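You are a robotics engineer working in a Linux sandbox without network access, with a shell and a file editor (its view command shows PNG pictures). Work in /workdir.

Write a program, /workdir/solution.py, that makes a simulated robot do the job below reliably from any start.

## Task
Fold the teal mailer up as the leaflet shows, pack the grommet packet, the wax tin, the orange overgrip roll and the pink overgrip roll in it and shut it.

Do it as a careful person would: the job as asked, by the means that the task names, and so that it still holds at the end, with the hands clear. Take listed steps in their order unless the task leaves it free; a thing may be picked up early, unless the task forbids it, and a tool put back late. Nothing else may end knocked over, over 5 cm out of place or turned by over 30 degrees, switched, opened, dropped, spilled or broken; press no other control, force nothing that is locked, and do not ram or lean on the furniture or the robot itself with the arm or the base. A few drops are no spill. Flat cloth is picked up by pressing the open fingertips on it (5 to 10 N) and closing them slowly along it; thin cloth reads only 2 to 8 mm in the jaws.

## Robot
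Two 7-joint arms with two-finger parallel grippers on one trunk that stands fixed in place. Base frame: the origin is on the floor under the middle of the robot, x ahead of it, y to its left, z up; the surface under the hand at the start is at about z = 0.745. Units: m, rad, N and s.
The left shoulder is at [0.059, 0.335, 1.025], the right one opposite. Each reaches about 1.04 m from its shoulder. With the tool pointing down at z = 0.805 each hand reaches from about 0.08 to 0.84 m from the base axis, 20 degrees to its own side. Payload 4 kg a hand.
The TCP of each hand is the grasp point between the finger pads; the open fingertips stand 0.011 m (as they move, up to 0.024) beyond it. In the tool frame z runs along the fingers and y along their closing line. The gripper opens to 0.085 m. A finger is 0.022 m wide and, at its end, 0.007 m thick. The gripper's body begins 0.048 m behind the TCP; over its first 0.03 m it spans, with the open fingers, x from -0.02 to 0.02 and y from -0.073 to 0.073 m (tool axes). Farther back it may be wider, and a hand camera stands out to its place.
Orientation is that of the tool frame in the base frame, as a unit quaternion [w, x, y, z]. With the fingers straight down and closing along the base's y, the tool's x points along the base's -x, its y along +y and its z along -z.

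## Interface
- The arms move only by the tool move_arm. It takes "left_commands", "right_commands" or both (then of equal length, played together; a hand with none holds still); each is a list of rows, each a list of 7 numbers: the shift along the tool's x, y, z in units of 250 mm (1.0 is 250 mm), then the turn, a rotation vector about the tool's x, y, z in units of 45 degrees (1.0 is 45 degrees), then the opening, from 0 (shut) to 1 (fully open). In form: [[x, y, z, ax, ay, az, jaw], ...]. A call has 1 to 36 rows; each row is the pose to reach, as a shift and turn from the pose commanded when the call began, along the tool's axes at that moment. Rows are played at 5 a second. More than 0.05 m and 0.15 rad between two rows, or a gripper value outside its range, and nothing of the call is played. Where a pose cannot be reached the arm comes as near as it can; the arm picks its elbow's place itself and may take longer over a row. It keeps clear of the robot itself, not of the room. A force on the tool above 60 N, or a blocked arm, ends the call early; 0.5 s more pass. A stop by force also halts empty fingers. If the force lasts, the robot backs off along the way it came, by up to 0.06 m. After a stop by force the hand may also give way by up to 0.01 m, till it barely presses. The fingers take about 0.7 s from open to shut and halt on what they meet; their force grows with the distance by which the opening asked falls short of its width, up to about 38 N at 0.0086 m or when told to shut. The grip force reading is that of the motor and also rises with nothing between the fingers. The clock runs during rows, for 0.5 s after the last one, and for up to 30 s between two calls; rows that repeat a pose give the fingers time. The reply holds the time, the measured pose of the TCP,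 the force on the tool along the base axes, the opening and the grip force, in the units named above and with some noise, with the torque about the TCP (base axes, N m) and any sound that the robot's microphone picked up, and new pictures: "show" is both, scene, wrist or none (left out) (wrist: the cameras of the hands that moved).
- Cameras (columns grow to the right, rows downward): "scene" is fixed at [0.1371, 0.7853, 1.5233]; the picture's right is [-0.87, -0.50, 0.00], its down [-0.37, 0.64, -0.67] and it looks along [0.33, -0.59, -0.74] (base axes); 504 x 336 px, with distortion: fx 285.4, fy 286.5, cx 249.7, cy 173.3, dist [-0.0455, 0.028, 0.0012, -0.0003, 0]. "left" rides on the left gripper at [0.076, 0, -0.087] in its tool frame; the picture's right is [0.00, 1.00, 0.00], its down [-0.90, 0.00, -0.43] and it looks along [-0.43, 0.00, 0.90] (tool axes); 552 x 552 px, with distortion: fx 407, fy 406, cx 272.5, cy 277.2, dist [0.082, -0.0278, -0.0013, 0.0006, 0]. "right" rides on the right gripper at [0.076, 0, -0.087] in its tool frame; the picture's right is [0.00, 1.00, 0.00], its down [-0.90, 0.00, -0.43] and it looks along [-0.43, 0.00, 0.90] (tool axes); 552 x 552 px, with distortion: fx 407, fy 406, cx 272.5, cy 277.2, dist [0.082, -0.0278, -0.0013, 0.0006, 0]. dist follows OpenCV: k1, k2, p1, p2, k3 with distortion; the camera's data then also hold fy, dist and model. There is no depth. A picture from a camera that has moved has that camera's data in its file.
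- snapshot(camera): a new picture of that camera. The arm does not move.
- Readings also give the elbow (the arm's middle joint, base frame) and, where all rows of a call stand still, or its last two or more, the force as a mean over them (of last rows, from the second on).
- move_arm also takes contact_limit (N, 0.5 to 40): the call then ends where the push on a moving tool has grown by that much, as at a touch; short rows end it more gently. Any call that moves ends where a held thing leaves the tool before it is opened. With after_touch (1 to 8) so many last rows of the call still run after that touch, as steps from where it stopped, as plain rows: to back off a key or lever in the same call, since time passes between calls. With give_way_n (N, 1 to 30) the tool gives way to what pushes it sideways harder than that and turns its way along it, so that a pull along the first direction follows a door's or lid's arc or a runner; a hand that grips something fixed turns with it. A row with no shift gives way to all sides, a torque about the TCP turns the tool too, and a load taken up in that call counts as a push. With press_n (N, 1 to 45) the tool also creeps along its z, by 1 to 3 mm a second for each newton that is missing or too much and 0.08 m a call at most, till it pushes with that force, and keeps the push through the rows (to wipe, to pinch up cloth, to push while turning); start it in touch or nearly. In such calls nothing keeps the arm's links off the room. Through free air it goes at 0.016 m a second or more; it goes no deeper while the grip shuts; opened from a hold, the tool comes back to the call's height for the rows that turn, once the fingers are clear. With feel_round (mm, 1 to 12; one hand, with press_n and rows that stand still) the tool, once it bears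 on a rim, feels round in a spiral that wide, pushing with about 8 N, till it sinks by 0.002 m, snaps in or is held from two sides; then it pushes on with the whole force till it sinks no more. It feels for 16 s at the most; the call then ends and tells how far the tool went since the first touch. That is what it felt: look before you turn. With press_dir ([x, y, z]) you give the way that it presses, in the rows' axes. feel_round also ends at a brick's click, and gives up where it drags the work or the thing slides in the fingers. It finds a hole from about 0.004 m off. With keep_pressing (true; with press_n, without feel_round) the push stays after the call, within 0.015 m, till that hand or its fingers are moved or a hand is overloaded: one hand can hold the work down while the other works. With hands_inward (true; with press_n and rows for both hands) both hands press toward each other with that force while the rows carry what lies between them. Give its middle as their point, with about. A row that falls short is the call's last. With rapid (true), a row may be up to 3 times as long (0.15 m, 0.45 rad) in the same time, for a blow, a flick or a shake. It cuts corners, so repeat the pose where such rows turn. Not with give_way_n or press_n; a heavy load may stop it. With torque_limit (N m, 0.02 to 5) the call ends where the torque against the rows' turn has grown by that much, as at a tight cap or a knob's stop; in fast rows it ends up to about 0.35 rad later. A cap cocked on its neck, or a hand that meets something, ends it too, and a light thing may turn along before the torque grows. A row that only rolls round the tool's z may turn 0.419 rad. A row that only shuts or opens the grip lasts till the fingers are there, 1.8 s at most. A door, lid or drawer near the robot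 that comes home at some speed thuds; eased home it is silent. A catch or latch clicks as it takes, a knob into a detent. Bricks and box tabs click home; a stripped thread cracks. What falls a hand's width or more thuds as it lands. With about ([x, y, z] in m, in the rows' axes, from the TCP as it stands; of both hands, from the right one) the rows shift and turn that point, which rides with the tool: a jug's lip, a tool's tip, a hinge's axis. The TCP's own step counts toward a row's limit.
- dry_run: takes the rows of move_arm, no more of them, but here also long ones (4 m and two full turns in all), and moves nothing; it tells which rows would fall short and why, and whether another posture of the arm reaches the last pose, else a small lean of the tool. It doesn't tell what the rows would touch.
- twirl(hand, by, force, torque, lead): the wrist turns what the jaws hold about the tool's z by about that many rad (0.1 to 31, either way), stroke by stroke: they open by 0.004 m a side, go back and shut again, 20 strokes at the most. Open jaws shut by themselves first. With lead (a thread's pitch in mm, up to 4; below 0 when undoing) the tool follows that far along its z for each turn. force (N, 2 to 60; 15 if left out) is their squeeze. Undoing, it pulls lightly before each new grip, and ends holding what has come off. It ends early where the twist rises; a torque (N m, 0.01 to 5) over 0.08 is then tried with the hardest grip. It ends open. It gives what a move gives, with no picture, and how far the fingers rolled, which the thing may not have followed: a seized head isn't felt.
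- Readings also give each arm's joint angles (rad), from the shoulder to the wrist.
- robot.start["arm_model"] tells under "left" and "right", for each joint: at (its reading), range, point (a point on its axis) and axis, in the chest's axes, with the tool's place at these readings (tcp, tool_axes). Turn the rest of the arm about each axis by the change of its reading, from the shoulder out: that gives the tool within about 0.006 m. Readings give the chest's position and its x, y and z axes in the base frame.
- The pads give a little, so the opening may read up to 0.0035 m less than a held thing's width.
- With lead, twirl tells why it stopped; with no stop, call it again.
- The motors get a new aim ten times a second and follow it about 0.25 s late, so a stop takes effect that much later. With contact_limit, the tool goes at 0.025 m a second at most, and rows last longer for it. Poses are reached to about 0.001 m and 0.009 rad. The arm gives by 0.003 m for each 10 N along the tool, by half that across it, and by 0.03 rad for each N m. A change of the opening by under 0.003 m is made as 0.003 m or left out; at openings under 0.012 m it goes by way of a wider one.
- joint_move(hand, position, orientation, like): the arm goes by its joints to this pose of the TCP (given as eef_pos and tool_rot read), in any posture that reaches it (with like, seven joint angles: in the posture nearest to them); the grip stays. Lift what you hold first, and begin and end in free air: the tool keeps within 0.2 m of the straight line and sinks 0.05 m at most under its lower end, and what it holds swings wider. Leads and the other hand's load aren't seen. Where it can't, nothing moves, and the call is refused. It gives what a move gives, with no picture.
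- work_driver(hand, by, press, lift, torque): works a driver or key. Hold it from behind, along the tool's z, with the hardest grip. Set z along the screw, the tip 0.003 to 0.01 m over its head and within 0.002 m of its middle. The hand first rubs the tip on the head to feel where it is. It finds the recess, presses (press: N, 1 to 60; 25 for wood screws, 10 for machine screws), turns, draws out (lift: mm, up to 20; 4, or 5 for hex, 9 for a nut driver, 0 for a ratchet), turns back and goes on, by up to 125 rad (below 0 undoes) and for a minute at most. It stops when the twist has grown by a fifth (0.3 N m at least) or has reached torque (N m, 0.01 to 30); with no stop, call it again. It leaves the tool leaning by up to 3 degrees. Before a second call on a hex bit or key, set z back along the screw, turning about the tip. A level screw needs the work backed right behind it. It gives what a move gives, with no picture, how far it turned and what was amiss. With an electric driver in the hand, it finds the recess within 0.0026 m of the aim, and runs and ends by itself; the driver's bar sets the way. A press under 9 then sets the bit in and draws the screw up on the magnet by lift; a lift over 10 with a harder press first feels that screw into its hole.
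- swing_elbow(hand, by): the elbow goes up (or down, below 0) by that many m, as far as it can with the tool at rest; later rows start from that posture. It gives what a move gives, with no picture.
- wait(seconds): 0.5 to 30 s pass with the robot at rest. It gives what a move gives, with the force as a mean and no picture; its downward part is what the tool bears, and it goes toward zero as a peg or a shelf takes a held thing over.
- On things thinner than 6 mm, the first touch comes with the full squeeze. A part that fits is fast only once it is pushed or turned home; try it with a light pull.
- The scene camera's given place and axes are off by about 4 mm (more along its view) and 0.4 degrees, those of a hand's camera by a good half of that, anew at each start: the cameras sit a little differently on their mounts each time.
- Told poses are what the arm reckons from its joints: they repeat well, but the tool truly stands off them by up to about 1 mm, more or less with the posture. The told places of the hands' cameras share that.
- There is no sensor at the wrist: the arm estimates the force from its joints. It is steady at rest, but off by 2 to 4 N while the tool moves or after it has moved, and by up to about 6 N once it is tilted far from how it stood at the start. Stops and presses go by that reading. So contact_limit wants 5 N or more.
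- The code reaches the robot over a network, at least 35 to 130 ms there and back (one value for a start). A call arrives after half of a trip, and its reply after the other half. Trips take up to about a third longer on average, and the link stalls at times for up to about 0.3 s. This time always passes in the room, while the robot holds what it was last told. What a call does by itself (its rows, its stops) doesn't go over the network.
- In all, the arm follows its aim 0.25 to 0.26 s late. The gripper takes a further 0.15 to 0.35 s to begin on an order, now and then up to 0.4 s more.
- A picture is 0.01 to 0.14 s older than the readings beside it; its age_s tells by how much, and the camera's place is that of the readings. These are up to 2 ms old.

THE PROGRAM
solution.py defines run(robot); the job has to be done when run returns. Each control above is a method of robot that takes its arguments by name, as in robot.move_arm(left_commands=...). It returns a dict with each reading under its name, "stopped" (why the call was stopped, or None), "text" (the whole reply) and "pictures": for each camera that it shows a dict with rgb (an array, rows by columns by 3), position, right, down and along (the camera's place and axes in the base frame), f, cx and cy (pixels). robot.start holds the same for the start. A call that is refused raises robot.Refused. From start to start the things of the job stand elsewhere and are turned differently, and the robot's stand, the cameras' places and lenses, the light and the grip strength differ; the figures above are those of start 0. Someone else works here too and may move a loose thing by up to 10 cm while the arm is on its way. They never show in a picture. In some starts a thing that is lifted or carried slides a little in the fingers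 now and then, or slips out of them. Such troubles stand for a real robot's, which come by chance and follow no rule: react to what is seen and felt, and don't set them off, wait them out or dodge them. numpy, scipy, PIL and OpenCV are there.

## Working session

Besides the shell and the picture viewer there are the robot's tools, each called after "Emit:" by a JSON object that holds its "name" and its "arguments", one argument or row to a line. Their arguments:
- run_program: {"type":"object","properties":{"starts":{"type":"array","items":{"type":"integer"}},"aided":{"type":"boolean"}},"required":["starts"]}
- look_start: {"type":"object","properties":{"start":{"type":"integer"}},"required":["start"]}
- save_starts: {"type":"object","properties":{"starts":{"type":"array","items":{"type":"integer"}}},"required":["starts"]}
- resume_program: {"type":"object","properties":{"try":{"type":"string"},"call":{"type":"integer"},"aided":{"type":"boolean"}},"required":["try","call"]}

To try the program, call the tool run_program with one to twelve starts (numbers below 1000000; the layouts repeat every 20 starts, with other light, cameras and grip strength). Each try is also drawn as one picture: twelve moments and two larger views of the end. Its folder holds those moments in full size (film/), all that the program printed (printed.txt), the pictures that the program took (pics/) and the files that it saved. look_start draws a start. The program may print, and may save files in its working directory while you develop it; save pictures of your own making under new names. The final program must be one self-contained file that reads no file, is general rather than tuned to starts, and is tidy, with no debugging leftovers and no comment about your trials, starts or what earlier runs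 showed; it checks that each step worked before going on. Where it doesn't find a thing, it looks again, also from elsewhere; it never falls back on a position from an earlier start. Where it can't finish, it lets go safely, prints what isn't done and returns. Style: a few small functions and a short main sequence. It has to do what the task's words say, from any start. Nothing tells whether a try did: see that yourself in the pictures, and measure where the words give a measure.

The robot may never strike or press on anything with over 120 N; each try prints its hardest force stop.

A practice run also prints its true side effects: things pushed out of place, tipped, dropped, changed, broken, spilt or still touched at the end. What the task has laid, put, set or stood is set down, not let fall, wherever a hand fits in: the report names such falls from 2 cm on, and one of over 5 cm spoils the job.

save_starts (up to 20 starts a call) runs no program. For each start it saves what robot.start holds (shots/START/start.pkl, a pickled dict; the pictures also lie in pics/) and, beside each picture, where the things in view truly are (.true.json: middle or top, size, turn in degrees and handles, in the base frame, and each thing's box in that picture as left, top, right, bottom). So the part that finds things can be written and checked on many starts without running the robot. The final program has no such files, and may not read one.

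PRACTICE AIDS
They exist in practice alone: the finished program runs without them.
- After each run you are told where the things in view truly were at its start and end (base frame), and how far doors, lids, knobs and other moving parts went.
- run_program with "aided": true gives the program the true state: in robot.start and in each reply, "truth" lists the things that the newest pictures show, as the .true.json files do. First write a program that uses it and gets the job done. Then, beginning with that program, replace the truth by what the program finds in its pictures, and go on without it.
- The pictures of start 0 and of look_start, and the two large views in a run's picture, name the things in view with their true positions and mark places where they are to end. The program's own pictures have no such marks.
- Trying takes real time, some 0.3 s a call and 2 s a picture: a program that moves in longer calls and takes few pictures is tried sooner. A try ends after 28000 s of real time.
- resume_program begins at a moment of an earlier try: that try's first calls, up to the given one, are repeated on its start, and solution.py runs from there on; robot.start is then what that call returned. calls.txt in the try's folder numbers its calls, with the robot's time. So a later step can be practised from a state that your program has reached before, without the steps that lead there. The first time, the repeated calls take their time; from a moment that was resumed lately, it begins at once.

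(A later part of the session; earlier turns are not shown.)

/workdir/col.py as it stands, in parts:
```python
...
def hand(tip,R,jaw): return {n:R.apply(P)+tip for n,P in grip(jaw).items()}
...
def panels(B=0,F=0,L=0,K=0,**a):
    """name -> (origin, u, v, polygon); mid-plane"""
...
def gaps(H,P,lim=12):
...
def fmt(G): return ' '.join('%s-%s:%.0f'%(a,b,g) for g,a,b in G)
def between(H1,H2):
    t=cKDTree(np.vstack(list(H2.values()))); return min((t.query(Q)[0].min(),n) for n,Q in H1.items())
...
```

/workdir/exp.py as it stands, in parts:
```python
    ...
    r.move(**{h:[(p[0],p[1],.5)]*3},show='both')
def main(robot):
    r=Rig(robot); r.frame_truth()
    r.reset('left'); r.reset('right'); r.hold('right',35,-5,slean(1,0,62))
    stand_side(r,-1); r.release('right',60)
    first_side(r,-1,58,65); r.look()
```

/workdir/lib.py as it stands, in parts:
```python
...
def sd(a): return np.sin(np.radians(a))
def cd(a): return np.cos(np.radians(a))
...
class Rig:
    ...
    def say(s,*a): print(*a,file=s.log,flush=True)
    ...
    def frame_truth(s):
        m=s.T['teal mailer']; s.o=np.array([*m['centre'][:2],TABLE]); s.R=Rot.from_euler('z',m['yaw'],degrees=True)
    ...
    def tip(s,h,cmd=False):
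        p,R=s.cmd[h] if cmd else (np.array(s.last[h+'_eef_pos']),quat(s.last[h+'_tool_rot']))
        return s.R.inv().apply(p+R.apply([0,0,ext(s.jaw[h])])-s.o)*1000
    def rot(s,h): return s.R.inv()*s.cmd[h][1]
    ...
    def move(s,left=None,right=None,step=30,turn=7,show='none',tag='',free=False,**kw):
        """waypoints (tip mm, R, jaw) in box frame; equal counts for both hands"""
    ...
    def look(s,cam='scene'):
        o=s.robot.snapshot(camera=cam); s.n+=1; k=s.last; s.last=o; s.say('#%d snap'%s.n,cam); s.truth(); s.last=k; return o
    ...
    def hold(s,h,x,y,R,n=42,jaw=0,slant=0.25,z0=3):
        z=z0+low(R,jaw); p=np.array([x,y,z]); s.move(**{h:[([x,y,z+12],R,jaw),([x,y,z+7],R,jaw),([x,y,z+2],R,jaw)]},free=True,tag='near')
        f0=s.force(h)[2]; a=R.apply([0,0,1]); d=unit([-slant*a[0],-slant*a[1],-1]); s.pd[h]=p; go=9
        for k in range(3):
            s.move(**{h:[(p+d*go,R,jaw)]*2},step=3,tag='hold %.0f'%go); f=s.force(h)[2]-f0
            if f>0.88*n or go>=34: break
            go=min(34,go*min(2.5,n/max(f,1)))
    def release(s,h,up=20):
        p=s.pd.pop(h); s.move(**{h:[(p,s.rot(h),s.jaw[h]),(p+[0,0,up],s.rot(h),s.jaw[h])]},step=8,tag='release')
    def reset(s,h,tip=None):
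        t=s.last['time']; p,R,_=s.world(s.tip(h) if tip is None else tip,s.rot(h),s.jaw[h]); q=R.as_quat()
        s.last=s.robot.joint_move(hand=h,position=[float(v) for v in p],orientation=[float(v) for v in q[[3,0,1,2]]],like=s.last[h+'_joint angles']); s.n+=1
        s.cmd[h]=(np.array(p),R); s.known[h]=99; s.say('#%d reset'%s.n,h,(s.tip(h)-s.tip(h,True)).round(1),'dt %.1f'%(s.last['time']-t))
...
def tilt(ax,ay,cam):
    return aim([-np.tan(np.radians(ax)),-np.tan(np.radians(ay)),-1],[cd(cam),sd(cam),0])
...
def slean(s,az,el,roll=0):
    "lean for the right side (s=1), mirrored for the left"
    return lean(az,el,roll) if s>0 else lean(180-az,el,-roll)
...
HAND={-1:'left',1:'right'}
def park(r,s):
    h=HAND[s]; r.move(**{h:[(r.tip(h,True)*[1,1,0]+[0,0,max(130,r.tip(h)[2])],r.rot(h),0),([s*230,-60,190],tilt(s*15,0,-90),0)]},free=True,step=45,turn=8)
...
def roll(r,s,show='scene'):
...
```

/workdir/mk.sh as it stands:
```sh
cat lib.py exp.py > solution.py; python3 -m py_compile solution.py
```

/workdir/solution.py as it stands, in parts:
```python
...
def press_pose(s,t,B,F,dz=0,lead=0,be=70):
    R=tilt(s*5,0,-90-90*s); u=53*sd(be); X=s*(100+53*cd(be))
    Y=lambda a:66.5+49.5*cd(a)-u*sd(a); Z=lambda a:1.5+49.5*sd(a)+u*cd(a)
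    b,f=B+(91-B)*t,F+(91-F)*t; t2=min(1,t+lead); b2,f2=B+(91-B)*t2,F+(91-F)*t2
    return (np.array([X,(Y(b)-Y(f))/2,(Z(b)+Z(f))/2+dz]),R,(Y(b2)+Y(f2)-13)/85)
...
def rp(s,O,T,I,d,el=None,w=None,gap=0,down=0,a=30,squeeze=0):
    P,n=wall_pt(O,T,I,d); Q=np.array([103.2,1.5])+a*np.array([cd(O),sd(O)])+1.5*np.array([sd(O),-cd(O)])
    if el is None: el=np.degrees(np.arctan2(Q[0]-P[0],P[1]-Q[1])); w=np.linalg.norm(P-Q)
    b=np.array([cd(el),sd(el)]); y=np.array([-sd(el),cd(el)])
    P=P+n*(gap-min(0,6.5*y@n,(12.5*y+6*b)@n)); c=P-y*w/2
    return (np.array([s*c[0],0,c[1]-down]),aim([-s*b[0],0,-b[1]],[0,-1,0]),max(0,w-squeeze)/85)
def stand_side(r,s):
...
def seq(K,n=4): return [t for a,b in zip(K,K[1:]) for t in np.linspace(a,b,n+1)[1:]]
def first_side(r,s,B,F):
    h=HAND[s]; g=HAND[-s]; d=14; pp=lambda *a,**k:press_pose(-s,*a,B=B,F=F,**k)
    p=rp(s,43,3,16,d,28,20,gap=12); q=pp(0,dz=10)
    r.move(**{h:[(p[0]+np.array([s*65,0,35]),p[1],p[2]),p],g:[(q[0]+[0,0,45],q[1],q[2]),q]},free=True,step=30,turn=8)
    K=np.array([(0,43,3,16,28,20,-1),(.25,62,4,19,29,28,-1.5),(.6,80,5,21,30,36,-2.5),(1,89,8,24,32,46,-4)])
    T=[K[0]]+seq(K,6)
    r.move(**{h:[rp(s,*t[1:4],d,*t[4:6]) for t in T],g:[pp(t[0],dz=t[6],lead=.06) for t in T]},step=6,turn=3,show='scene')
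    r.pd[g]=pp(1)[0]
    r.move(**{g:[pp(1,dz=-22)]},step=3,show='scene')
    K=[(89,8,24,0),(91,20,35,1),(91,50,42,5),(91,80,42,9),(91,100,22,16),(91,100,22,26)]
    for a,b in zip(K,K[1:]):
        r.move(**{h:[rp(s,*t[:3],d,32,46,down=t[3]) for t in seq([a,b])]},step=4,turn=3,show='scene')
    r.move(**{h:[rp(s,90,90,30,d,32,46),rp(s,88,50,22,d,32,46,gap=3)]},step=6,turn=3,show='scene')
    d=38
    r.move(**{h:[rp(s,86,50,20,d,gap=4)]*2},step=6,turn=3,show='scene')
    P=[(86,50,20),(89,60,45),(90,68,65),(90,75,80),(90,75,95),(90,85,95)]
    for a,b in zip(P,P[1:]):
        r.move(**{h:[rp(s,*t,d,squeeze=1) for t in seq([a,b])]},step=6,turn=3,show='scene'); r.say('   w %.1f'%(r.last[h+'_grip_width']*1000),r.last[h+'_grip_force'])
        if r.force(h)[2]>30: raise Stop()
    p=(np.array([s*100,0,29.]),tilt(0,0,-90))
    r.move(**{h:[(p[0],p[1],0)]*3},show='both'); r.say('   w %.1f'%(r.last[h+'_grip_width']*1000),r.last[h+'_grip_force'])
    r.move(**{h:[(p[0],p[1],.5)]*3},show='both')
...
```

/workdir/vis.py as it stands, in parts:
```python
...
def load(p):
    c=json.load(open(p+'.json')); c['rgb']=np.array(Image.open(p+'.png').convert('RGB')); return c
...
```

Emit:
{"name": "resume_program", "arguments": {
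  "try": "031_start11",
  "call": 77,
  "aided": true
}}

```text
start 11: the program ran to its end; ended at 255 s after 35 calls; force stops 0; side effects: ml box right front ear is still touched; ml box right back ear is still touched; picture: runs/034_start11/film.png
truly, at the start (base frame, m): teal mailer middle [0.457, 0.202, 0.746], turned -92.0 degrees; grommet packet middle [0.446, -0.135, 0.765], turned 1.0 degrees; teal mailer inside top [0.461, 0.201, 0.748], turned -92.0 degrees; wax tin middle [0.529, -0.139, 0.764], turned -3.0 degrees; orange overgrip roll middle [0.441, -0.235, 0.767], turned -3.0 degrees; pink overgrip roll middle [0.525, -0.239, 0.767], turned 17.0 degrees; order board middle [0.485, -0.185, 0.749], turned -3.0 degrees; teal mailer back wall middle [0.555, 0.197, 0.746], turned to -0.0 degrees (shut 90.0, open 0.0); teal mailer left outer wall middle [0.462, 0.336, 0.746], turned to 0.0 degrees (shut 90.0, open 0.0); teal mailer left back ear middle [0.559, 0.327, 0.746], turned to 0.0 degrees (shut 90.0, open 0.0); teal mailer front wall middle [0.359, 0.206, 0.746], turned to 0.0 degrees (shut 90.0, open 0.0); teal mailer left wall top middle [0.464, 0.371, 0.746], turned to 0.0 degrees (shut 90.0, open 0.0); teal mailer lid middle [0.651, 0.193, 0.746], turned to 0.0 degrees (shut 90.0, open 0.0); teal mailer left front ear middle [0.365, 0.335, 0.746], turned to -0.0 degrees (shut 90.0, open 0.0); teal mailer right outer wall middle [0.451, 0.067, 0.746], turned to 0.0 degrees (shut 90.0, open 0.0); teal mailer right back ear middle [0.548, 0.068, 0.746], turned to 0.0 degrees (shut 90.0, open 0.0)
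truly, at the end (base frame, m): teal mailer middle [0.46, 0.203, 0.751], turned -92.0 degrees; teal mailer inside top [0.464, 0.203, 0.752], turned -92.0 degrees; pink overgrip roll middle [0.525, -0.239, 0.767], turned 17.0 degrees; teal mailer left inner wall middle [0.464, 0.298, 0.789], turned to 105.8 degrees (shut 90.0, open 0.0); teal mailer left outer wall middle [0.464, 0.305, 0.787], turned to 89.8 degrees (shut 90.0, open 0.0); teal mailer left wall top middle [0.464, 0.301, 0.819], turned to 73.3 degrees (shut 90.0, open 0.0); teal mailer left front ear middle [0.428, 0.303, 0.785], turned to 89.6 degrees (shut 90.0, open 0.0); teal mailer right back ear middle [0.495, 0.091, 0.777], turned to 69.7 degrees (shut 90.0, open 0.0); teal mailer right front ear middle [0.418, 0.092, 0.776], turned to 67.0 degrees (shut 90.0, open 0.0); teal mailer right outer wall middle [0.456, 0.069, 0.746], turned to 2.5 degrees (shut 90.0, open 0.0); teal mailer right wall top middle [0.454, 0.034, 0.746], turned to -0.0 degrees (shut 90.0, open 0.0); teal mailer right lid wing middle [0.525, 0.08, 0.875], turned to -0.2 degrees (shut 90.0, open 0.0); teal mailer right inner wall middle [0.453, -0.001, 0.747], turned to -0.0 degrees (shut 90.0, open 0.0); teal mailer left lid wing middle [0.531, 0.311, 0.885], turned to 4.5 degrees (shut 90.0, open 0.0); teal mailer front wall middle [0.395, 0.204, 0.782], turned to 91.2 degrees (shut 90.0, open 0.0); teal mailer back wall middle [0.527, 0.2, 0.782], turned to 89.2 degrees (shut 90.0, open 0.0)
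truly, parts that move: teal mailer back wall turns from 90 (shut) to 0 (open) degrees: -0 at the start, -0 to 89.2 on the way, 89.2 at the end; teal mailer left outer wall turns from 90 (shut) to 0 (open) degrees: 0 at the start, 0 to 90.4 on the way, 89.8 at the end; teal mailer left back ear turns from 90 (shut) to 0 (open) degrees: 0 at the start, 0 to 90 on the way, 90 at the end; teal mailer front wall turns from 90 (shut) to 0 (open) degrees: 0 at the start, 0 to 92 on the way, 91.2 at the end; teal mailer left wall top turns from 90 (shut) to 0 (open) degrees: 0 at the start, -0.1 to 99 on the way, 73.3 at the end; teal mailer lid turns from 90 (shut) to 0 (open) degrees: 0 at the start, -0.6 to 0.7 on the way, -0.6 at the end; teal mailer left front ear turns from 90 (shut) to 0 (open) degrees: -0 at the start, -0 to 90 on the way, 89.6 at the end; teal mailer right outer wall turns from 90 (shut) to 0 (open) degrees: 0 at the start, 0 to 2.5 on the way, 2.5 at the end
```

```bash
cd /workdir && ./lg 22 | sed -e 's/ [lr]W=[-0-9.]*//g; s/ r[bf]e=[-0-9.]*//g' | cut -c1-200
```

```text
#14 L[-114 -0.1 112.5] d[-0.7 -0.1 0.5] a0.3 F[-2 0 -1] hold[8 -11 40] 
#15 L[-86.6 0.5 108] d[-0.8 0.5 0.8] a0.3 F[-3 1 -0] hold[8 -11 40]   ([0.461, 0.204, -92.0, 0) B=56.6 F=64.8 lI=32.2 lO=86.3 lbe=89.4 lfe=87.8
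#16 L[-240.3 0.4 90.1] d[-0.3 0.4 0.1] a0.2 F[1 0 -0] hold[8 -10 40]   ([0.461, 0.204, -92.0, 0) B=56.6 F=64.8 lI=16.6 lO=40.5 lT=3.9 lbe=71.7 lfe=69.6
#17 release R[35.4 -4.7 69] d[0.4 0.3 0.8] a0.2 F[-0 -2 -1] 
#18 L[-183.4 0.6 42.6] d[0 0.6 -0.7] a0.1 F[0 -4 -3] R[117.9 4.3 78.8] d[-0.2 0.2 0.2] a0.2 F[0 -0 -0] 
#19 L[-110.2 -0.1 65] d[-0.4 -0.1 0.4] a0.3 F[-3 -2 -3] R[118.7 1.7 50.2] d[0.5 1.7 4.1] a0.4 F[0 -1 7]   ([0.461, 0.201, -92.0, 0) F=82.9 lI=17.2 lO=89.4 lT=5.3 lbe=89.5 lfe=89.5
#20 R[119.6 4.3 41.8] d[1.5 4.3 13.7] a0.7 F[7 -1 22]   ([0.461, 0.201, -92.0, 0) B=89.0 lI=17.2 lO=89.5 lT=5.3 lbe=89.6 lfe=89.6
#21 L[-102.3 0.1 61.1] d[-1.2 0.1 1.7] a0.6 F[-5 -4 0] hold[4 3 20]   ([0.461, 0.201, -92.0, 0) B=88.5 F=92.0 lI=28.9 lO=90.4 lbe=90.0 lfe=90.0
#22 L[-93.4 -0 47.7] d[1.6 -0 2.6] a0.8 F[-0 -2 3] hold[3 3 20]   ([0.461, 0.201, -92.0, 0) B=88.6 F=92.0 L=-0.6 lI=34.1 lO=89.9 lT=59.0
#23 L[-93.7 -0 37.1] d[1.4 -0 6.3] a0.9 F[-0 -3 11] hold[3 1 21]   ([0.461, 0.201, -92.0, 0) B=88.4 F=91.2 L=-0.6 lI=29.7 lO=89.6 lT=94.3
#24 L[-93.2 0.3 34.2] d[1.9 0.3 12.8] a1.5 F[1 -5 23] hold[2 1 21]   ([0.461, 0.201, -92.0, 0) B=88.4 F=91.2 L=-0.6 lI=26.5 lO=89.7 lT=98.6
#25 L[-90.4 0.4 31.4] d[4.8 0.4 19.9] a2.2 F[7 -2 39] hold[2 2 20]   ([0.461, 0.201, -92.0, 0) B=88.4 F=91.2 L=-0.6 lI=26.5 lO=89.7 lT=99.0
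#26 L[-101 -0 58.8] d[0 -0 0.2] a0.2 F[0 -2 -5] hold[5 0 20]   ([0.46, 0.202, 0.75], -92.0, 2) B=88.7 F=91.3 L=-0.6 lI=23.2 lO=89.4 lT=92.6 rO=2.4
#27 L[-89 -0.2 62.6] d[0.4 -0.2 0.3] a0.2 F[-3 -2 -2] hold[5 0 20]   ([0.46, 0.202, 0.751], -92.0, 2) B=88.7 F=91.2 L=-0.6 lI=20.6 lO=89.2 lT=83.6 rO=2.5
#28 L[-83.5 0.1 46.2] d[-0.2 0.1 0.3] a0.2 F[-1 -2 -1] hold[4 1 20]   ([0.46, 0.202, 0.748], -92.0, 1) B=88.7 F=91.3 L=-0.6 lI=26.9 lO=89.1 lT=78.0 rO=2.0  w 51.8 0.5
#29 L[-86.2 -0.1 37.7] d[0.2 -0.1 0.8] a0.1 F[0 -2 -1] hold[3 1 20]   ([0.46, 0.202, -92.0, 0) B=88.7 F=91.3 L=-0.6 lI=41.5 lO=88.9 lT=88.0 rO=0.8  w 36.8 1.6
#30 L[-92 0.4 33.3] d[-0 0.4 1.3] a0.3 F[-1 -0 3] hold[3 1 20]   ([0.46, 0.202, -92.0, 0) B=88.8 F=91.3 L=-0.6 lI=55.0 lO=88.9 lT=98.1 rO=0.8  w 24.0 2.9
#31 L[-94.4 0.3 34.7] d[2.3 0.3 4.3] a3.0 F[-2 -1 9] hold[3 1 20]   ([0.46, 0.202, -92.0, 0) B=88.9 F=91.2 L=-0.6 lI=68.8 lT=92.5 rO=1.0  w 21.8 35.7
#32 L[-97.9 0.4 37.1] d[1.9 0.4 7.8] a2.7 F[-5 -1 16] hold[3 1 20]   ([0.46, 0.202, -92.0, 0) B=88.9 F=91.2 L=-0.6 lI=70.3 lT=91.4 rO=0.9  w 28.8 35.7
#33 L[-99.6 -0.5 28.8] d[0.4 -0.5 -0.2] a0.9 F[1 -1 -4] hold[2 0 20]   ([0.46, 0.203, 0.749], -92.0, 2) B=89.1 F=91.3 L=-0.6 lI=107.4 lO=89.9 lT=72.7 lfe=89.6 rO=2.1  w 9.3 35.8
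#34 L[-99.7 -0.3 29.3] d[0.3 -0.3 0.3] a0.3 F[-0 -1 -2] hold[3 0 21]   ([0.46, 0.203, 0.751], -92.0, 2) B=89.2 F=91.2 L=-0.6 lI=105.9 lO=89.8 lT=73.2 lfe=89.6 rO=2.5
#35 snap scene  ([0.46, 0.203, 0.751], -92.0, 2) B=89.2 F=91.2 L=-0.6 lI=105.8 lO=89.8 lT=73.3 lfe=89.6 rO=2.5
```

```bash
cd /workdir && tail -12 runs/034_start11/log.txt | cut -c1-250; ls runs/034_start11/pics | grep left; python3 -c "
import json,glob
from PIL import Image
f=sorted(glob.glob('runs/034_start11/pics/*left.png'))[-1]; print(f); print(open(f[:-4]+'.json').read()[:600])
Image.open(f).resize((1104,1104),Image.LANCZOS).point(lambda v:min(255,v*1.6)).crop((200,400,900,1104)).save('v/a.png')"
```

```text
   TRUE ([0.46, 0.202, 0.747], -92.0, 0) B=88.9 F=91.2 L=-0.6 lI=68.8 lT=92.5 rO=1.0 rbe=70.2 rfe=67.5
   w 21.8 35.7
#32  L[-97.9   0.4  37.1] d[1.9 0.4 7.8] a2.7 F[-5. -1. 16.] hold[ 3.  1. 20.] 
   TRUE ([0.46, 0.202, 0.746], -92.0, 0) B=88.9 F=91.2 L=-0.6 lI=70.3 lT=91.4 lW=4.5 rO=0.9 rbe=70.2 rfe=67.6
   w 28.8 35.7
#33  L[-99.6  -0.5  28.8] d[ 0.4 -0.5 -0.2] a0.9 F[ 1. -1. -4.] hold[ 2.  0. 20.] 
   TRUE ([0.46, 0.203, 0.749], -92.0, 2) B=89.1 F=91.3 L=-0.6 lI=107.4 lO=89.9 lT=72.7 lW=4.5 lfe=89.6 rO=2.1 rfe=67.1
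   w 9.3 35.8
#34  L[-99.7  -0.3  29.3] d[ 0.3 -0.3  0.3] a0.3 F[-0. -1. -2.] hold[ 3.  0. 21.] 
   TRUE ([0.46, 0.203, 0.751], -92.0, 2) B=89.2 F=91.2 L=-0.6 lI=105.9 lO=89.8 lT=73.2 lW=4.5 lfe=89.6 rO=2.5 rfe=67.0
#35 snap scene
   TRUE ([0.46, 0.203, 0.751], -92.0, 2) B=89.2 F=91.2 L=-0.6 lI=105.8 lO=89.8 lT=73.3 lW=4.5 lfe=89.6 rO=2.5 rfe=67.0
139_left.json
139_left.png
140_left.json
140_left.png
runs/034_start11/pics/140_left.png
{"position": [0.3871, 0.3057, 0.8838], "right": [0.0376, 0.9993, -0.0035], "down": [0.9022, -0.0324, 0.4301], "along": [0.4297, -0.0193, -0.9028], "f": 407.0, "cx": 272.5, "cy": 277.2, "fy": 406.0, "dist": [0.082, -0.0278, -0.0013, 0.0006, 0], "model": "radial", "age_s": 0.047}
```

View /workdir/v/a.png

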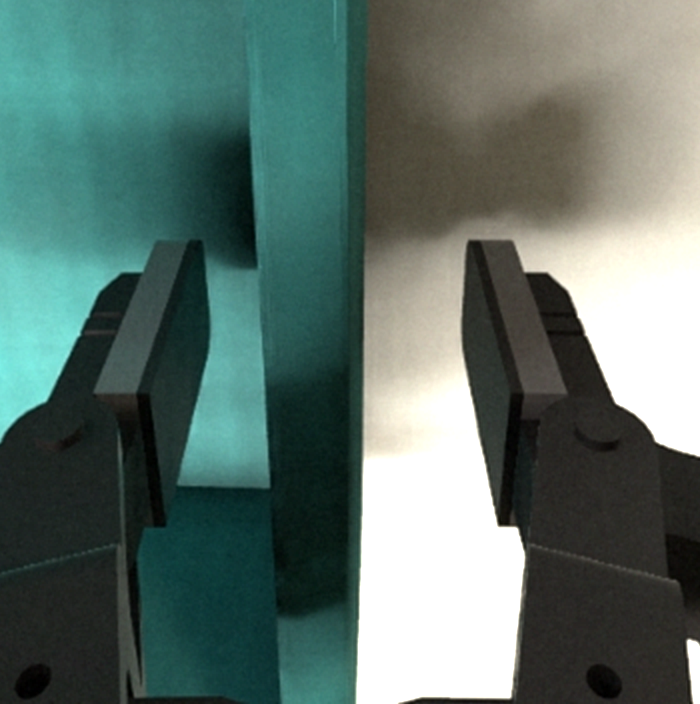

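```bash
cd /workdir && tail -2 runs/034_start11/calls.txt; cp exp.py exp34.py; python3 - <<'E'
s=open('exp.py').read()
s=s[:s.index('def main')]+'''def main(robot):
    r=Rig(robot); r.frame_truth(); s=-1; h='left'; V=tilt(0,0,-90)
    r.reset('left')
    r.move(left=[([s*100,0,85],V,.5),([s*97,0,85],V,0),([s*97,0,76],V,0)],show='scene')
    for z in(68,63,58,52):
        o=r.move(left=[([s*97,0,z],V,0)],step=2,show='scene'); print(o['text'][-300:],[k for k in o])
    r.move(left=[([s*97,0,85],V,0)],show='scene')
    r.move(right=[(r.tip('right')+[0,0,70],r.rot('right'),r.jaw['right'])],show='scene')
    r.move(left=[([s*40,0,120],V,0),([s*10,0,60],tilt(25,0,180),0)],right=[([230,-40,190],r.rot('right'),0)],show='both')
'''
open('exp.py','w').write(s)
E
sh mk.sh
```

```text
111 255.2 s move_arm
112 255.3 s snapshot
```

Emit:
{"name": "resume_program", "arguments": {
  "try": "034_start11",
  "call": 112,
  "aided": true
}}

```text
start 11: the program crashed; ended at 266 s after 8 calls; force stops 0; side effects: none; picture: runs/035_start11/film.png
truly, at the start (base frame, m): teal mailer middle [0.457, 0.202, 0.746], turned -92.0 degrees; grommet packet middle [0.446, -0.135, 0.765], turned 1.0 degrees; teal mailer inside top [0.461, 0.201, 0.748], turned -92.0 degrees; wax tin middle [0.529, -0.139, 0.764], turned -3.0 degrees; orange overgrip roll middle [0.441, -0.235, 0.767], turned -3.0 degrees; pink overgrip roll middle [0.525, -0.239, 0.767], turned 17.0 degrees; order board middle [0.485, -0.185, 0.749], turned -3.0 degrees; teal mailer back wall middle [0.555, 0.197, 0.746], turned to -0.0 degrees (shut 90.0, open 0.0); teal mailer left outer wall middle [0.462, 0.336, 0.746], turned to 0.0 degrees (shut 90.0, open 0.0); teal mailer left back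 ear middle [0.559, 0.327, 0.746], turned to 0.0 degrees (shut 90.0, open 0.0); teal mailer front wall middle [0.359, 0.206, 0.746], turned to 0.0 degrees (shut 90.0, open 0.0); teal mailer left wall top middle [0.464, 0.371, 0.746], turned to 0.0 degrees (shut 90.0, open 0.0); teal mailer lid middle [0.651, 0.193, 0.746], turned to 0.0 degrees (shut 90.0, open 0.0); teal mailer left front ear middle [0.365, 0.335, 0.746], turned to -0.0 degrees (shut 90.0, open 0.0); teal mailer right outer wall middle [0.451, 0.067, 0.746], turned to 0.0 degrees (shut 90.0, open 0.0); teal mailer right back ear middle [0.548, 0.068, 0.746], turned to 0.0 degrees (shut 90.0, open 0.0)
truly, at the end (base frame, m): teal mailer middle [0.46, 0.204, 0.746], turned -93.0 degrees; grommet packet middle [0.446, -0.135, 0.765], turned 1.0 degrees; teal mailer inside top [0.464, 0.203, 0.748], turned -93.0 degrees; pink overgrip roll middle [0.525, -0.239, 0.767], turned 17.0 degrees; teal mailer left wall top middle [0.465, 0.304, 0.809], turned to 92.9 degrees (shut 90.0, open 0.0); teal mailer right lid wing middle [0.521, 0.085, 0.876], turned to -0.2 degrees (shut 90.0, open 0.0); teal mailer left lid wing middle [0.531, 0.316, 0.876], turned to 4.5 degrees (shut 90.0, open 0.0); teal mailer left inner wall middle [0.464, 0.3, 0.778], turned to 86.4 degrees (shut 90.0, open 0.0); teal mailer left outer wall middle [0.465, 0.307, 0.778], turned to 89.6 degrees (shut 90.0, open 0.0); teal mailer left front ear middle [0.429, 0.305, 0.776], turned to 89.6 degrees (shut 90.0, open 0.0); teal mailer left back ear middle [0.501, 0.302, 0.777], turned to 89.6 degrees (shut 90.0, open 0.0); teal mailer right back ear middle [0.493, 0.09, 0.777], turned to 66.3 degrees (shut 90.0, open 0.0); teal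 mailer right front ear middle [0.415, 0.092, 0.776], turned to 62.3 degrees (shut 90.0, open 0.0); teal mailer lid middle [0.527, 0.2, 0.874], turned to -0.6 degrees (shut 90.0, open 0.0); teal mailer right outer wall middle [0.453, 0.069, 0.747], turned to 0.5 degrees (shut 90.0, open 0.0); teal mailer right wall top middle [0.451, 0.034, 0.747], turned to 0.0 degrees (shut 90.0, open 0.0)
truly, parts that move: teal mailer back wall turns from 90 (shut) to 0 (open) degrees: -0 at the start, -0 to 56.8 on the way, 56.6 at the end; teal mailer left outer wall turns from 90 (shut) to 0 (open) degrees: 0 at the start, 0 to 90.4 on the way, 89.6 at the end; teal mailer left back ear turns from 90 (shut) to 0 (open) degrees: 0 at the start, 0 to 90.2 on the way, 89.6 at the end; teal mailer front wall turns from 90 (shut) to 0 (open) degrees: 0 at the start, 0 to 91.2 on the way, 91.2 at the end; teal mailer left wall top turns from 90 (shut) to 0 (open) degrees: 0 at the start, -0.1 to 99 on the way, 92.9 at the end; teal mailer lid turns from 90 (shut) to 0 (open) degrees: 0 at the start, -0.6 to 0.5 on the way, -0.6 at the end; teal mailer left front ear turns from 90 (shut) to 0 (open) degrees: -0 at the start, -0 to 90 on the way, 89.6 at the end; teal mailer right outer wall turns from 90 (shut) to 0 (open) degrees: 0 at the start, 0 to 2.5 on the way, 0.5 at the end
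'left_grip_width', 'left_grip_force', 'left_joint angles', 'left_elbow', 'right_eef_pos', 'right_tool_rot', 'right_ft_force', 'right_torque', 'right_grip_width', 'right_grip_force', 'right_joint angles', 'right_elbow', "left joints allow a turn about the tool's z of", 'chest position', 'chest axes', 'heard', 'truth', 'pictures']
: 0.1
right_joint angles: [0.719, 0.819, -0.087, 1.419, 0.007, 0.833, 0.756]
right_elbow: [0.2941, -0.1319, 1.3119]
left joints allow a turn about the tool's z of: [1.047, -6.283]
chest position: [-0.0006, -0.0001, 1.0247]
chest axes: [[1.0, 0.0, 0.0006], [0.0, 1.0, 0.0002], [-0.0006, -0.0002, 1.0]] ['stopped', 'text', 'time', 'left_eef_pos', 'left_tool_rot', 'left_ft_force', 'left_torque', 'left_grip_width', 'left_grip_force', 'left_joint angles', 'left_elbow', 'right_eef_pos', 'right_tool_rot', 'right_ft_force', 'right_torque', 'right_grip_width', 'right_grip_force', 'right_joint angles', 'right_elbow', "left joints allow a turn about the tool's z of", 'chest position', 'chest axes', 'truth', 'pictures']
e: 0.1
right_joint angles: [0.719, 0.82, -0.087, 1.419, 0.007, 0.833, 0.756]
right_elbow: [0.2941, -0.1319, 1.3119]
left joints allow a turn about the tool's z of: [1.047, -6.283]
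chest position: [-0.0008, -0.0002, 1.0247]
chest axes: [[1.0, 0.0, 0.0008], [0.0, 1.0, 0.0003], [-0.0008, -0.0003, 1.0]] ['stopped', 'text', 'time', 'left_eef_pos', 'left_tool_rot', 'left_ft_force', 'left_torque', 'left_grip_width', 'left_grip_force', 'left_joint angles', 'left_elbow', 'right_eef_pos', 'right_tool_rot', 'right_ft_force', 'right_torque', 'right_grip_width', 'right_grip_force', 'right_joint angles', 'right_elbow', "left joints allow a turn about the tool's z of", 'chest position', 'chest axes', 'truth', 'pictures']
Traceback (most recent call last):
  File "solution.py", line 16, in run
    try: main(robot)
         ~~~~^^^^^^^
  File "solution.py", line 288, in main
    r.move(left=[([s*40,0,120],V,0),([s*10,0,60],tilt(25,0,180),0)],right=[([230,-40,190],r.rot('right'),0)],show='both')
    ~~~~~~^^^^^^^^^^^^^^^^^^^^^^^^^^^^^^^^^^^^^^^^^^^^^^^^^^^^^^^^^^^^^^^^^^^^^^^^^^^^^^^^^^^^^^^^^^^^^^^^^^^^^^^^^^^^^^^
  File "solution.py", line 56, in move
    a,b=cur[h],W[h][i]
               ~~~~^^^
IndexError: list index out of range
```

```bash
cd /workdir && ./lg 22 | sed -e 's/ [lr]W=[-0-9.]*//g' | cut -c1-220; tail -12 runs/035_start11/printed.txt | cut -c1-700
```

```text
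  ([0.46, 0.203, 0.751], -92.0, 2) F=91.2 lI=105.8 lO=89.8 lT=73.3 lbe=89.6 lfe=89.6 rO=2.5 rbe=69.7 rfe=67.0
#1 reset left [0.1 -0.1 -0.1] dt 0.9
#2 L[-96.8 -0.2 76.3] d[0.2 -0.2 0.3] a0.3 F[-0 2 -1]   ([0.46, 0.203, 0.751], -92.0, 2) L=-0.6 lI=104.4 lO=89.8 lT=74.7 lbe=89.6 lfe=89.6 rO=2.5 rbe=69.7 rfe=67.0
#3 L[-97.2 -0.3 68.6] d[-0.2 -0.3 0.6] a0.3 F[-1 2 1]   ([0.46, 0.204, -92.0, 0) L=-0.6 lI=103.4 lO=89.8 lT=75.7 lbe=89.6 lfe=89.6 rO=1.3 rbe=69.5 rfe=67.0
#4 L[-97.4 0.1 66.5] d[-0.4 0.1 3.5] a0.2 F[-2 -1 9] heard: click, click   ([0.46, 0.204, -92.0, 0) L=-0.6 lI=99.1 lO=89.8 lT=80.1 lbe=89.6 lfe=89.6 rO=0.8 rbe=69.4 rfe=66.8
#5 L[-97.3 0.1 66.2] d[-0.3 0.1 8.2] a0.3 F[-1 -2 18]   ([0.46, 0.204, -92.0, 0) L=-0.6 lI=97.4 lO=89.9 lT=81.9 lbe=89.6 lfe=89.6 rO=0.8 rbe=69.2 rfe=66.7
#6 L[-96.2 -0.1 64.9] d[0.8 -0.1 12.9] a0.4 F[-3 -4 28]   ([0.46, 0.204, -92.0, 0) L=-0.6 lI=86.3 lO=90.4 lT=94.1 lbe=90.0 lfe=90.0 rO=0.8 rbe=69.1 rfe=66.5
#7 L[-97 -0.1 84.8] d[0 -0.1 -0.2] a0.3 F[-1 -1 -2]   ([0.46, 0.203, 0.751], -92.0, 2) L=-0.6 lI=86.3 lO=90.3 lT=94.1 lbe=89.9 lfe=89.9 rO=2.4 rbe=68.8 rfe=66.2
#8 R[118.6 0.2 98.4] d[0.2 -3.3 -12.9] a0.4 F[-1 -2 -1]   ([0.46, 0.204, -93.0, 0) L=-0.6 lI=86.4 lO=89.6 lT=92.9 lbe=89.6 lfe=89.6 rbe=66.3 rfe=62.3

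  File "solution.py", line 16, in run
    try: main(robot)
         ~~~~^^^^^^^
  File "solution.py", line 288, in main
    r.move(left=[([s*40,0,120],V,0),([s*10,0,60],tilt(25,0,180),0)],right=[([230,-40,190],r.rot('right'),0)],show='both')
    ~~~~~~^^^^^^^^^^^^^^^^^^^^^^^^^^^^^^^^^^^^^^^^^^^^^^^^^^^^^^^^^^^^^^^^^^^^^^^^^^^^^^^^^^^^^^^^^^^^^^^^^^^^^^^^^^^^^^^
  File "solution.py", line 56, in move
    a,b=cur[h],W[h][i]
               ~~~~^^^
IndexError: list index out of range
```

```bash
cd /workdir
python3 - <<'E'
s=open('exp34.py').read()
a=s.index('def first_side')
open('lib.py','a').write(s[:a]+'''def raise_wall(r,s,B=None,F=None):
    h=HAND[s]; g=HAND[-s]; d=14; pp=lambda *a,**k:press_pose(-s,*a,B=B,F=F,**k)
    p=rp(s,43,3,16,d,28,20,gap=12); W={h:[(p[0]+np.array([s*65,0,35]),p[1],p[2]),p]}
    if B: q=pp(0,dz=10); W[g]=[(q[0]+[0,0,45],q[1],q[2]),q]
    r.move(**W,free=True,step=30,turn=8)
    K=np.array([(0,43,3,16,28,20,-1),(.25,62,4,19,29,28,-1.5),(.6,80,5,21,30,36,-2.5),(1,89,8,24,32,46,-4)])
    T=[K[0]]+seq(K,5); W={h:[rp(s,*t[1:4],d,*t[4:6]) for t in T]}
    if B: W[g]=[pp(t[0],dz=t[6],lead=.06) for t in T]
    r.move(**W,step=6,turn=3,show='scene')
    if B: r.pd[g]=pp(1)[0]; r.move(**{g:[pp(1,dz=-18)]},step=3,show='scene')
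def roll_side(r,s):
    h=HAND[s]; d=14
    K=[(89,8,24,0),(91,20,35,1),(91,50,42,4),(91,80,42,8),(91,100,22,16)]
    r.move(**{h:[rp(s,*t[:3],d,32,46,down=t[3]) for t in seq(K)]},step=4,turn=3,show='scene')
    r.move(**{h:[rp(s,90,90,30,d,32,46),rp(s,88,60,22,d,32,46,gap=3),rp(s,87,60,20,38,gap=4)]},step=6,turn=3,show='scene')
    d=38; P=[(87,60,20),(89,70,35),(90,80,55),(90,78,78),(90,72,98),(90,76,104)]
    for a,b in zip(P,P[1:]):
        r.move(**{h:[rp(s,*t,d,squeeze=1) for t in seq([a,b])]},step=6,turn=3,show='scene'); r.say('   w %.1f'%(r.last[h+'_grip_width']*1000),r.last[h+'_grip_force'])
    p=np.array([s*100,0,29.]); V=tilt(0,0,-90)
    r.move(**{h:[(p,V,0)]*3},show='scene'); r.say('   w %.1f'%(r.last[h+'_grip_width']*1000),r.last[h+'_grip_force'])
    r.move(**{h:[(p,V,.5)]*3+[([s*100,0,85],V,.5)]},show='scene')
    r.move(**{h:[([s*97,0,85],V,0)]*2+[([s*97,0,74],V,0)]})
    r.move(**{h:[([s*97,0,52],V,0)]},step=3,show='scene'); r.pd[h]=np.array([s*97,0,66.])
def ears_again(r,s):
    h=HAND[s]; R=slean(s,0,72)
    def at(a,gap=0):
        X=100+50*cd(a)+1.5*sd(a)+10+gap; Y=66.5-50*sd(a)+1.5*cd(a)
        return ([s*X,0,38],R,np.interp(a,[66,90,120,150],[16,11,11,28])/42.5)
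    r.move(**{h:[([s*125,0,90],R,at(66)[2]),([s*150,0,70],R,at(66)[2]),at(60,10)]},free=True,step=20)
    r.move(**{h:[at(a) for a in range(66,151,6)]+[at(150)]},show='scene')
    r.move(**{h:[at(a) for a in range(138,77,-12)]+[at(70,8),([s*150,0,100],R,0)]},show='scene')
''')
E
cat > exp.py <<'E'
def main(robot):
    r=Rig(robot); r.frame_truth(); V=tilt(0,0,-90)
    r.reset('left'); r.reset('right')
    r.move(left=[([-97,0,74],V,0),([-97,0,52],V,0)],step=5); r.pd['left']=np.array([-97,0,66.])
    ears_again(r,1); r.release('left',60); park(r,1); r.look(); r.frame_truth()
    R=slean(-1,0,62); r.move(left=[([-70,-10,130],R,0),([-30,-10,45],R,0)],free=True,step=45,turn=8); r.hold('left',-30,-10,R,42)
    stand_side(r,1); raise_wall(r,1); roll_side(r,1); r.release('right',60); r.release('left',30); r.move(left=[([-70,-10,130],R,0)]); r.look()
E
sh mk.sh; cat > t1.py <<'E'
from col import *
from lib import *
H=hand(np.array([-30,-10,9]),slean(-1,0,62),0)
P=panels(B=89,F=91,be=80,fe=80,lbe=90,lfe=90,lO=90,lT=90,lI=90)
print(fmt(gaps(H,P)))
for p in(([86,0,108],tilt(0,0,-180),0),([100,0,29],tilt(0,0,-90),.5),([97,0,66],tilt(0,0,-90),0),([100,0,85],tilt(0,0,-90),.5)): print(between(H,hand(*p)))
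print(fmt(gaps(hand([67,0,38],slean(1,0,72),28/42.5),panels(B=89,F=91,be=148,fe=148,lbe=90,lfe=90,lO=90,lT=90,lI=90))),between(hand([67,0,38],slean(1,0,72),28/42.5),hand([-97,0,66],tilt(0,0,-90),0)))
E
python3 t1.py; tail -1 runs/035_start11/calls.txt
```

```text
link-F:3 pad-table:4 back-table:10 link2-lI:12
(np.float64(32.24106994767252), 'wrist')
(np.float64(28.314845478066577), 'cam')
(np.float64(28.355039991872257), 'cam')
(np.float64(32.241692850481776), 'cam')
link-rW:-4 link-L:-4 back-rbe:0 back-rfe:0 pad-rfe:2 pad-rbe:3 (np.float64(43.75183966789967), 'cam')
120 266.0 s move_arm
```

```bash
cd /workdir && sed -i 's/h=HAND\[s\]; R=slean(s,0,72)/h=HAND[s]; R=tilt(s*18,-4,-90-90*s)/' lib.py && sed -i 's/,-10,/,-6,/g' exp.py && sh mk.sh && cat > lg <<'E'
#!/bin/sh
d=$(ls -d /workdir/runs/*|tail -1); cat ${2:-$d}/log.txt | sed -e 's/\([0-9]\)\. /\1 /g; s/\.\]/]/g; s/  */ /g; s/\[ /[/g; s/ \]/]/g; s/, 0\.74[67]\]//; s/TRUE //; s/ a0\.[0-9]//' | awk '/^#/{printf "\n%s",$0;next}{printf " %s",$0}' | grep -v -e ' near ' -e ' table ' | sed -e "s/ \(${X:-zzz}\)=[-0-9.]*//g" | tail -${1:-40} | cut -c1-230; echo
E
```

```text
(no output)
```

Emit:
{"name": "resume_program", "arguments": {
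  "try": "035_start11",
  "call": 120,
  "aided": true
}}

```text
start 11: the program ran to its end; ended at 351 s after 33 calls; force stops 0; side effects: ml box is still touched; ml box right side is still touched; ml box right inner is still touched; picture: runs/036_start11/film.png
truly, at the start (base frame, m): teal mailer middle [0.457, 0.202, 0.746], turned -92.0 degrees; grommet packet middle [0.446, -0.135, 0.765], turned 1.0 degrees; teal mailer inside top [0.461, 0.201, 0.748], turned -92.0 degrees; wax tin middle [0.529, -0.139, 0.764], turned -3.0 degrees; orange overgrip roll middle [0.441, -0.235, 0.767], turned -3.0 degrees; pink overgrip roll middle [0.525, -0.239, 0.767], turned 17.0 degrees; order board middle [0.485, -0.185, 0.749], turned -3.0 degrees; teal mailer back wall middle [0.555, 0.197, 0.746], turned to -0.0 degrees (shut 90.0, open 0.0); teal mailer left outer wall middle [0.462, 0.336, 0.746], turned to 0.0 degrees (shut 90.0, open 0.0); teal mailer left back ear middle [0.559, 0.327, 0.746], turned to 0.0 degrees (shut 90.0, open 0.0); teal mailer front wall middle [0.359, 0.206, 0.746], turned to 0.0 degrees (shut 90.0, open 0.0); teal mailer left wall top middle [0.464, 0.371, 0.746], turned to 0.0 degrees (shut 90.0, open 0.0); teal mailer lid middle [0.651, 0.193, 0.746], turned to 0.0 degrees (shut 90.0, open 0.0); teal mailer left front ear middle [0.365, 0.335, 0.746], turned to -0.0 degrees (shut 90.0, open 0.0); teal mailer right outer wall middle [0.451, 0.067, 0.746], turned to 0.0 degrees (shut 90.0, open 0.0); teal mailer right back ear middle [0.548, 0.068, 0.746], turned to 0.0 degrees (shut 90.0, open 0.0)
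truly, at the end (base frame, m): teal mailer middle [0.462, 0.203, 0.746], turned -93.0 degrees; grommet packet middle [0.446, -0.135, 0.765], turned 1.0 degrees; teal mailer inside top [0.466, 0.203, 0.748], turned -93.0 degrees; wax tin middle [0.529, -0.139, 0.764], turned -3.0 degrees; teal mailer right wall top middle [0.457, 0.103, 0.811], turned to 70.7 degrees (shut 90.0, open 0.0); teal mailer right inner wall middle [0.457, 0.106, 0.781], turned to 109.4 degrees (shut 90.0, open 0.0); teal mailer right outer wall middle [0.456, 0.1, 0.778], turned to 90.0 degrees (shut 90.0, open 0.0); teal mailer right front ear middle [0.419, 0.105, 0.778], turned to 89.6 degrees (shut 90.0, open 0.0); teal mailer left inner wall middle [0.467, 0.3, 0.778], turned to 86.4 degrees (shut 90.0, open 0.0); teal mailer left outer wall middle [0.467, 0.307, 0.778], turned to 89.6 degrees (shut 90.0, open 0.0); teal mailer left front ear middle [0.429, 0.305, 0.778], turned to 89.6 degrees (shut 90.0, open 0.0); teal mailer left wall top middle [0.467, 0.303, 0.809], turned to 92.9 degrees (shut 90.0, open 0.0); teal mailer front wall middle [0.394, 0.207, 0.778], turned to 87.9 degrees (shut 90.0, open 0.0); teal mailer back wall middle [0.53, 0.2, 0.778], turned to 87.5 degrees (shut 90.0, open 0.0); teal mailer right lid wing middle [0.529, 0.084, 0.876], turned to -0.2 degrees (shut 90.0, open 0.0); teal mailer lid middle [0.534, 0.199, 0.874], turned to -0.5 degrees (shut 90.0, open 0.0)
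truly, parts that move: teal mailer back wall turns from 90 (shut) to 0 (open) degrees: -0 at the start, -0 to 89.9 on the way, 87.5 at the end; teal mailer left outer wall turns from 90 (shut) to 0 (open) degrees: 0 at the start, 0 to 90.4 on the way, 89.6 at the end; teal mailer left back ear turns from 90 (shut) to 0 (open) degrees: 0 at the start, 0 to 0 on the way, 0 at the end; teal mailer front wall turns from 90 (shut) to 0 (open) degrees: 0 at the start, 0 to 91.2 on the way, 87.9 at the end; teal mailer left wall top turns from 90 (shut) to 0 (open) degrees: 0 at the start, 0 to 94.1 on the way, 92.9 at the end; teal mailer lid turns from 90 (shut) to 0 (open) degrees: 0 at the start, -0.6 to 0 on the way, -0.5 at the end; teal mailer left front ear turns from 90 (shut) to 0 (open) degrees: -0 at the start, -0 to 90 on the way, 89.6 at the end; teal mailer right outer wall turns from 90 (shut) to 0 (open) degrees: 0 at the start, 0 to 90.5 on the way, 90 at the end
STOP
```

```bash
cd /workdir && X='l[A-Za-z]*\|rW' ./lg 50 | grep -e '(' -e reach -e stop -e heard
```

```text
  ([0.46, 0.204, -93.0, 0) F=91.1 L=-0.6 rbe=66.3 rfe=62.3
#5 R[67.5 0.2 38.3] d[0.1 0.2 0.3] F[1 -1 -0] hold[-3 -5 28]   ([0.46, 0.204, -93.0, 0) B=89.8 F=90.9 rbe=146.3 rfe=149.1
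#6 R[150.3 0.3 100.4] d[0.3 0.3 0.4] F[-1 -1 0] hold[-3 -5 28]   ([0.46, 0.204, -93.0, 0) L=-0.6 rbe=79.4 rfe=79.9
#9 snap scene  ([0.46, 0.203, -93.0, 0) B=89.8 F=90.9 L=-0.6
#19 R[222.1 0.7 47.3] d[3 0.7 0.5] F[4 -1 2] hold[-2 -10 45]   ([0.46, 0.204, -93.0, 0) B=89.8 F=90.8 rI=36.9 rT=15.4 rbe=79.4 rfe=79.8
#22 R[86.1 0.4 107.5] d[0.3 0.4 0.3] F[-0 -0 2] hold[-2 -9 45]   ([0.461, 0.204, -93.0, 0) B=87.5 F=87.9 rI=34.7 rO=84.8 rT=14.3 rbe=89.1 rfe=89.1
#23 R[240.1 -0.2 90.7] d[0.1 -0.2 0.7] F[-1 -1 0] hold[-2 -9 45]   ([0.461, 0.204, -93.0, 0) B=87.5 F=87.9 rI=18.9 rO=39.2 rT=5.4
#25 R[109.6 0.4 64.7] d[-0.2 0.4 0.1] F[0 -2 0] hold[-2 -9 45]   ([0.461, 0.203, -93.0, 0) F=87.9 rI=21.2 rO=89.6 rT=7.4 rbe=89.6 rfe=89.6
#26 R[91.2 0.8 33] d[-4 0.8 11.5] a1.5 F[-1 -3 16] hold[-2 -9 44]   ([0.461, 0.203, -93.0, 0) F=88.0 rI=23.5 rO=90.4 rT=99.1 rbe=90.0 rfe=90.0
#27 R[86.4 0.3 58.1] d[0.3 0.3 -0.5] F[1 -3 -2] hold[-2 -9 45]   ([0.461, 0.203, -93.0, 0) F=88.0 rI=20.5 rO=82.9 rT=58.7 rbe=88.9 rfe=88.9
#28 R[83.7 0.2 46.2] d[0.7 0.2 0.9] F[1 -2 0] hold[-2 -9 45]   ([0.461, 0.203, -93.0, 0) F=88.0 rI=24.7 rO=88.2 rT=77.6 rbe=89.4 rfe=89.4  w 51.5 0.4
#29 R[86.8 -0.1 37] d[0.1 -0.1 1.3] F[0 -1 2] hold[-2 -9 44]   ([0.461, 0.203, -93.0, 0) B=87.6 F=88.0 rI=33.3 rO=90.4 rT=99.0 rbe=90.0 rfe=90.0  w 34.9 1.1
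#30 R[93.7 0.5 31.9] d[1.4 0.5 0.2] F[1 -1 3] hold[-2 -9 45]   ([0.461, 0.203, -93.0, 0) B=87.6 F=88.0 rI=59.2 rO=89.8 rT=98.8 rbe=89.6 rfe=89.6  w 22.1 2.7
#31 R[94.8 0.4 31.7] d[-2 0.4 1.2] a3.0 F[1 0 3] hold[-1 -8 44]   ([0.461, 0.203, -93.0, 0) B=87.6 F=88.0 rI=63.3 rO=90.4 rT=96.6 rbe=90.1 rfe=90.2  w 22.7 35.6
#32 R[97.5 0.2 34.7] d[-2.5 0.2 4.8] a3.2 F[4 -1 9] hold[-1 -7 44]   ([0.461, 0.203, -93.0, 0) B=87.6 F=88.0 rI=65.7 rO=90.5 rT=94.7 rbe=92.6 rfe=92.7  w 28.5 36.0
#33 R[100 -0.6 27.9] d[0 -0.6 -1.1] F[0 -1 1] hold[-2 -2 1] stopped in row 5 (right hand): the held thing left the tool; the commanded pose is now the measured one 
```

```bash
cd /workdir
cat > t2.py <<'E'
import json,numpy as np
for i in range(20):
    T={}
    for c in ['scene','left','right']:
        for t in json.load(open(f'shots/{i}/pics/000_{c}.true.json'))['things']: T[t['name']]=t
    m=T['teal mailer inside']; a=np.radians(T['teal mailer']['yaw']); R=np.array([[np.cos(a),np.sin(a)],[-np.sin(a),np.cos(a)]]); o=np.array(T['teal mailer']['centre'][:2])
    f=lambda p:(R@(np.array(p[:2])-o)*1000).round().astype(int)
    b=T['order board']; ba=np.radians(b['yaw']); Rb=np.array([[np.cos(ba),-np.sin(ba)],[np.sin(ba),np.cos(ba)]])
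    E=np.array([f(np.array(b['centre'][:2])+Rb@[u*.085,v*.1]) for u in np.linspace(-1,1,21) for v in np.linspace(-1,1,21)])
    near=lambda y:E[np.abs(E[:,1])<y][:,0].min() if (np.abs(E[:,1])<y).any() else 999
    print(i,o,T['teal mailer']['yaw'],'board',b['centre'][:2],b['yaw'],'Xmin',near(25),near(130),*[n.split()[0][:3]+str(f(T[n]['centre'])) for n in('grommet packet','wax tin','orange overgrip roll','pink overgrip roll') if n in T], T['grommet packet']['yaw'])
print({k:v for k,v in T['grommet packet'].items()}); print(list(T))
E
python3 t2.py
```

```text
0 [0.356 0.292] -71.0 board [0.389, -0.19] -54.0 Xmin 462 356 gro[411 -92] wax[492 -67] ora[ 442 -188] pin[ 521 -163] -50.0
1 [0.409 0.299] -81.0 board [0.487, -0.172] 159.0 Xmin 348 348 gro[540  16] wax[497 -56] ora[454  66] pin[411  -6] 163.0
2 [0.363 0.178] -99.0 board [0.481, -0.151] 179.0 Xmin 999 211 gro[348 216] wax[360 133] ora[249 203] pin[261 119] -177.0
3 [0.358 0.216] -75.0 board [0.404, -0.193] 71.0 Xmin 331 281 gro[ 415 -125] wax[346 -77] ora[471 -42] pin[402   5] 75.0
4 [0.362 0.25 ] -81.0 board [0.345, -0.239] -8.0 Xmin 397 365 gro[ 423 -119] wax[447 -38] ora[ 518 -148] pin[543 -68] -4.0
5 [0.362 0.158] -78.0 board [0.474, -0.239] -22.0 Xmin 281 281 gro[349  20] wax[395  89] ora[431 -36] pin[478  33] -18.0Traceback (most recent call last):
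  File "/workdir/t2.py", line 8, in <module>
    b=T['order board']; ba=np.radians(b['yaw']); Rb=np.array([[np.cos(ba),-np.sin(ba)],[np.sin(ba),np.cos(ba)]])
      ~^^^^^^^^^^^^^^^
KeyError: 'order board'
```

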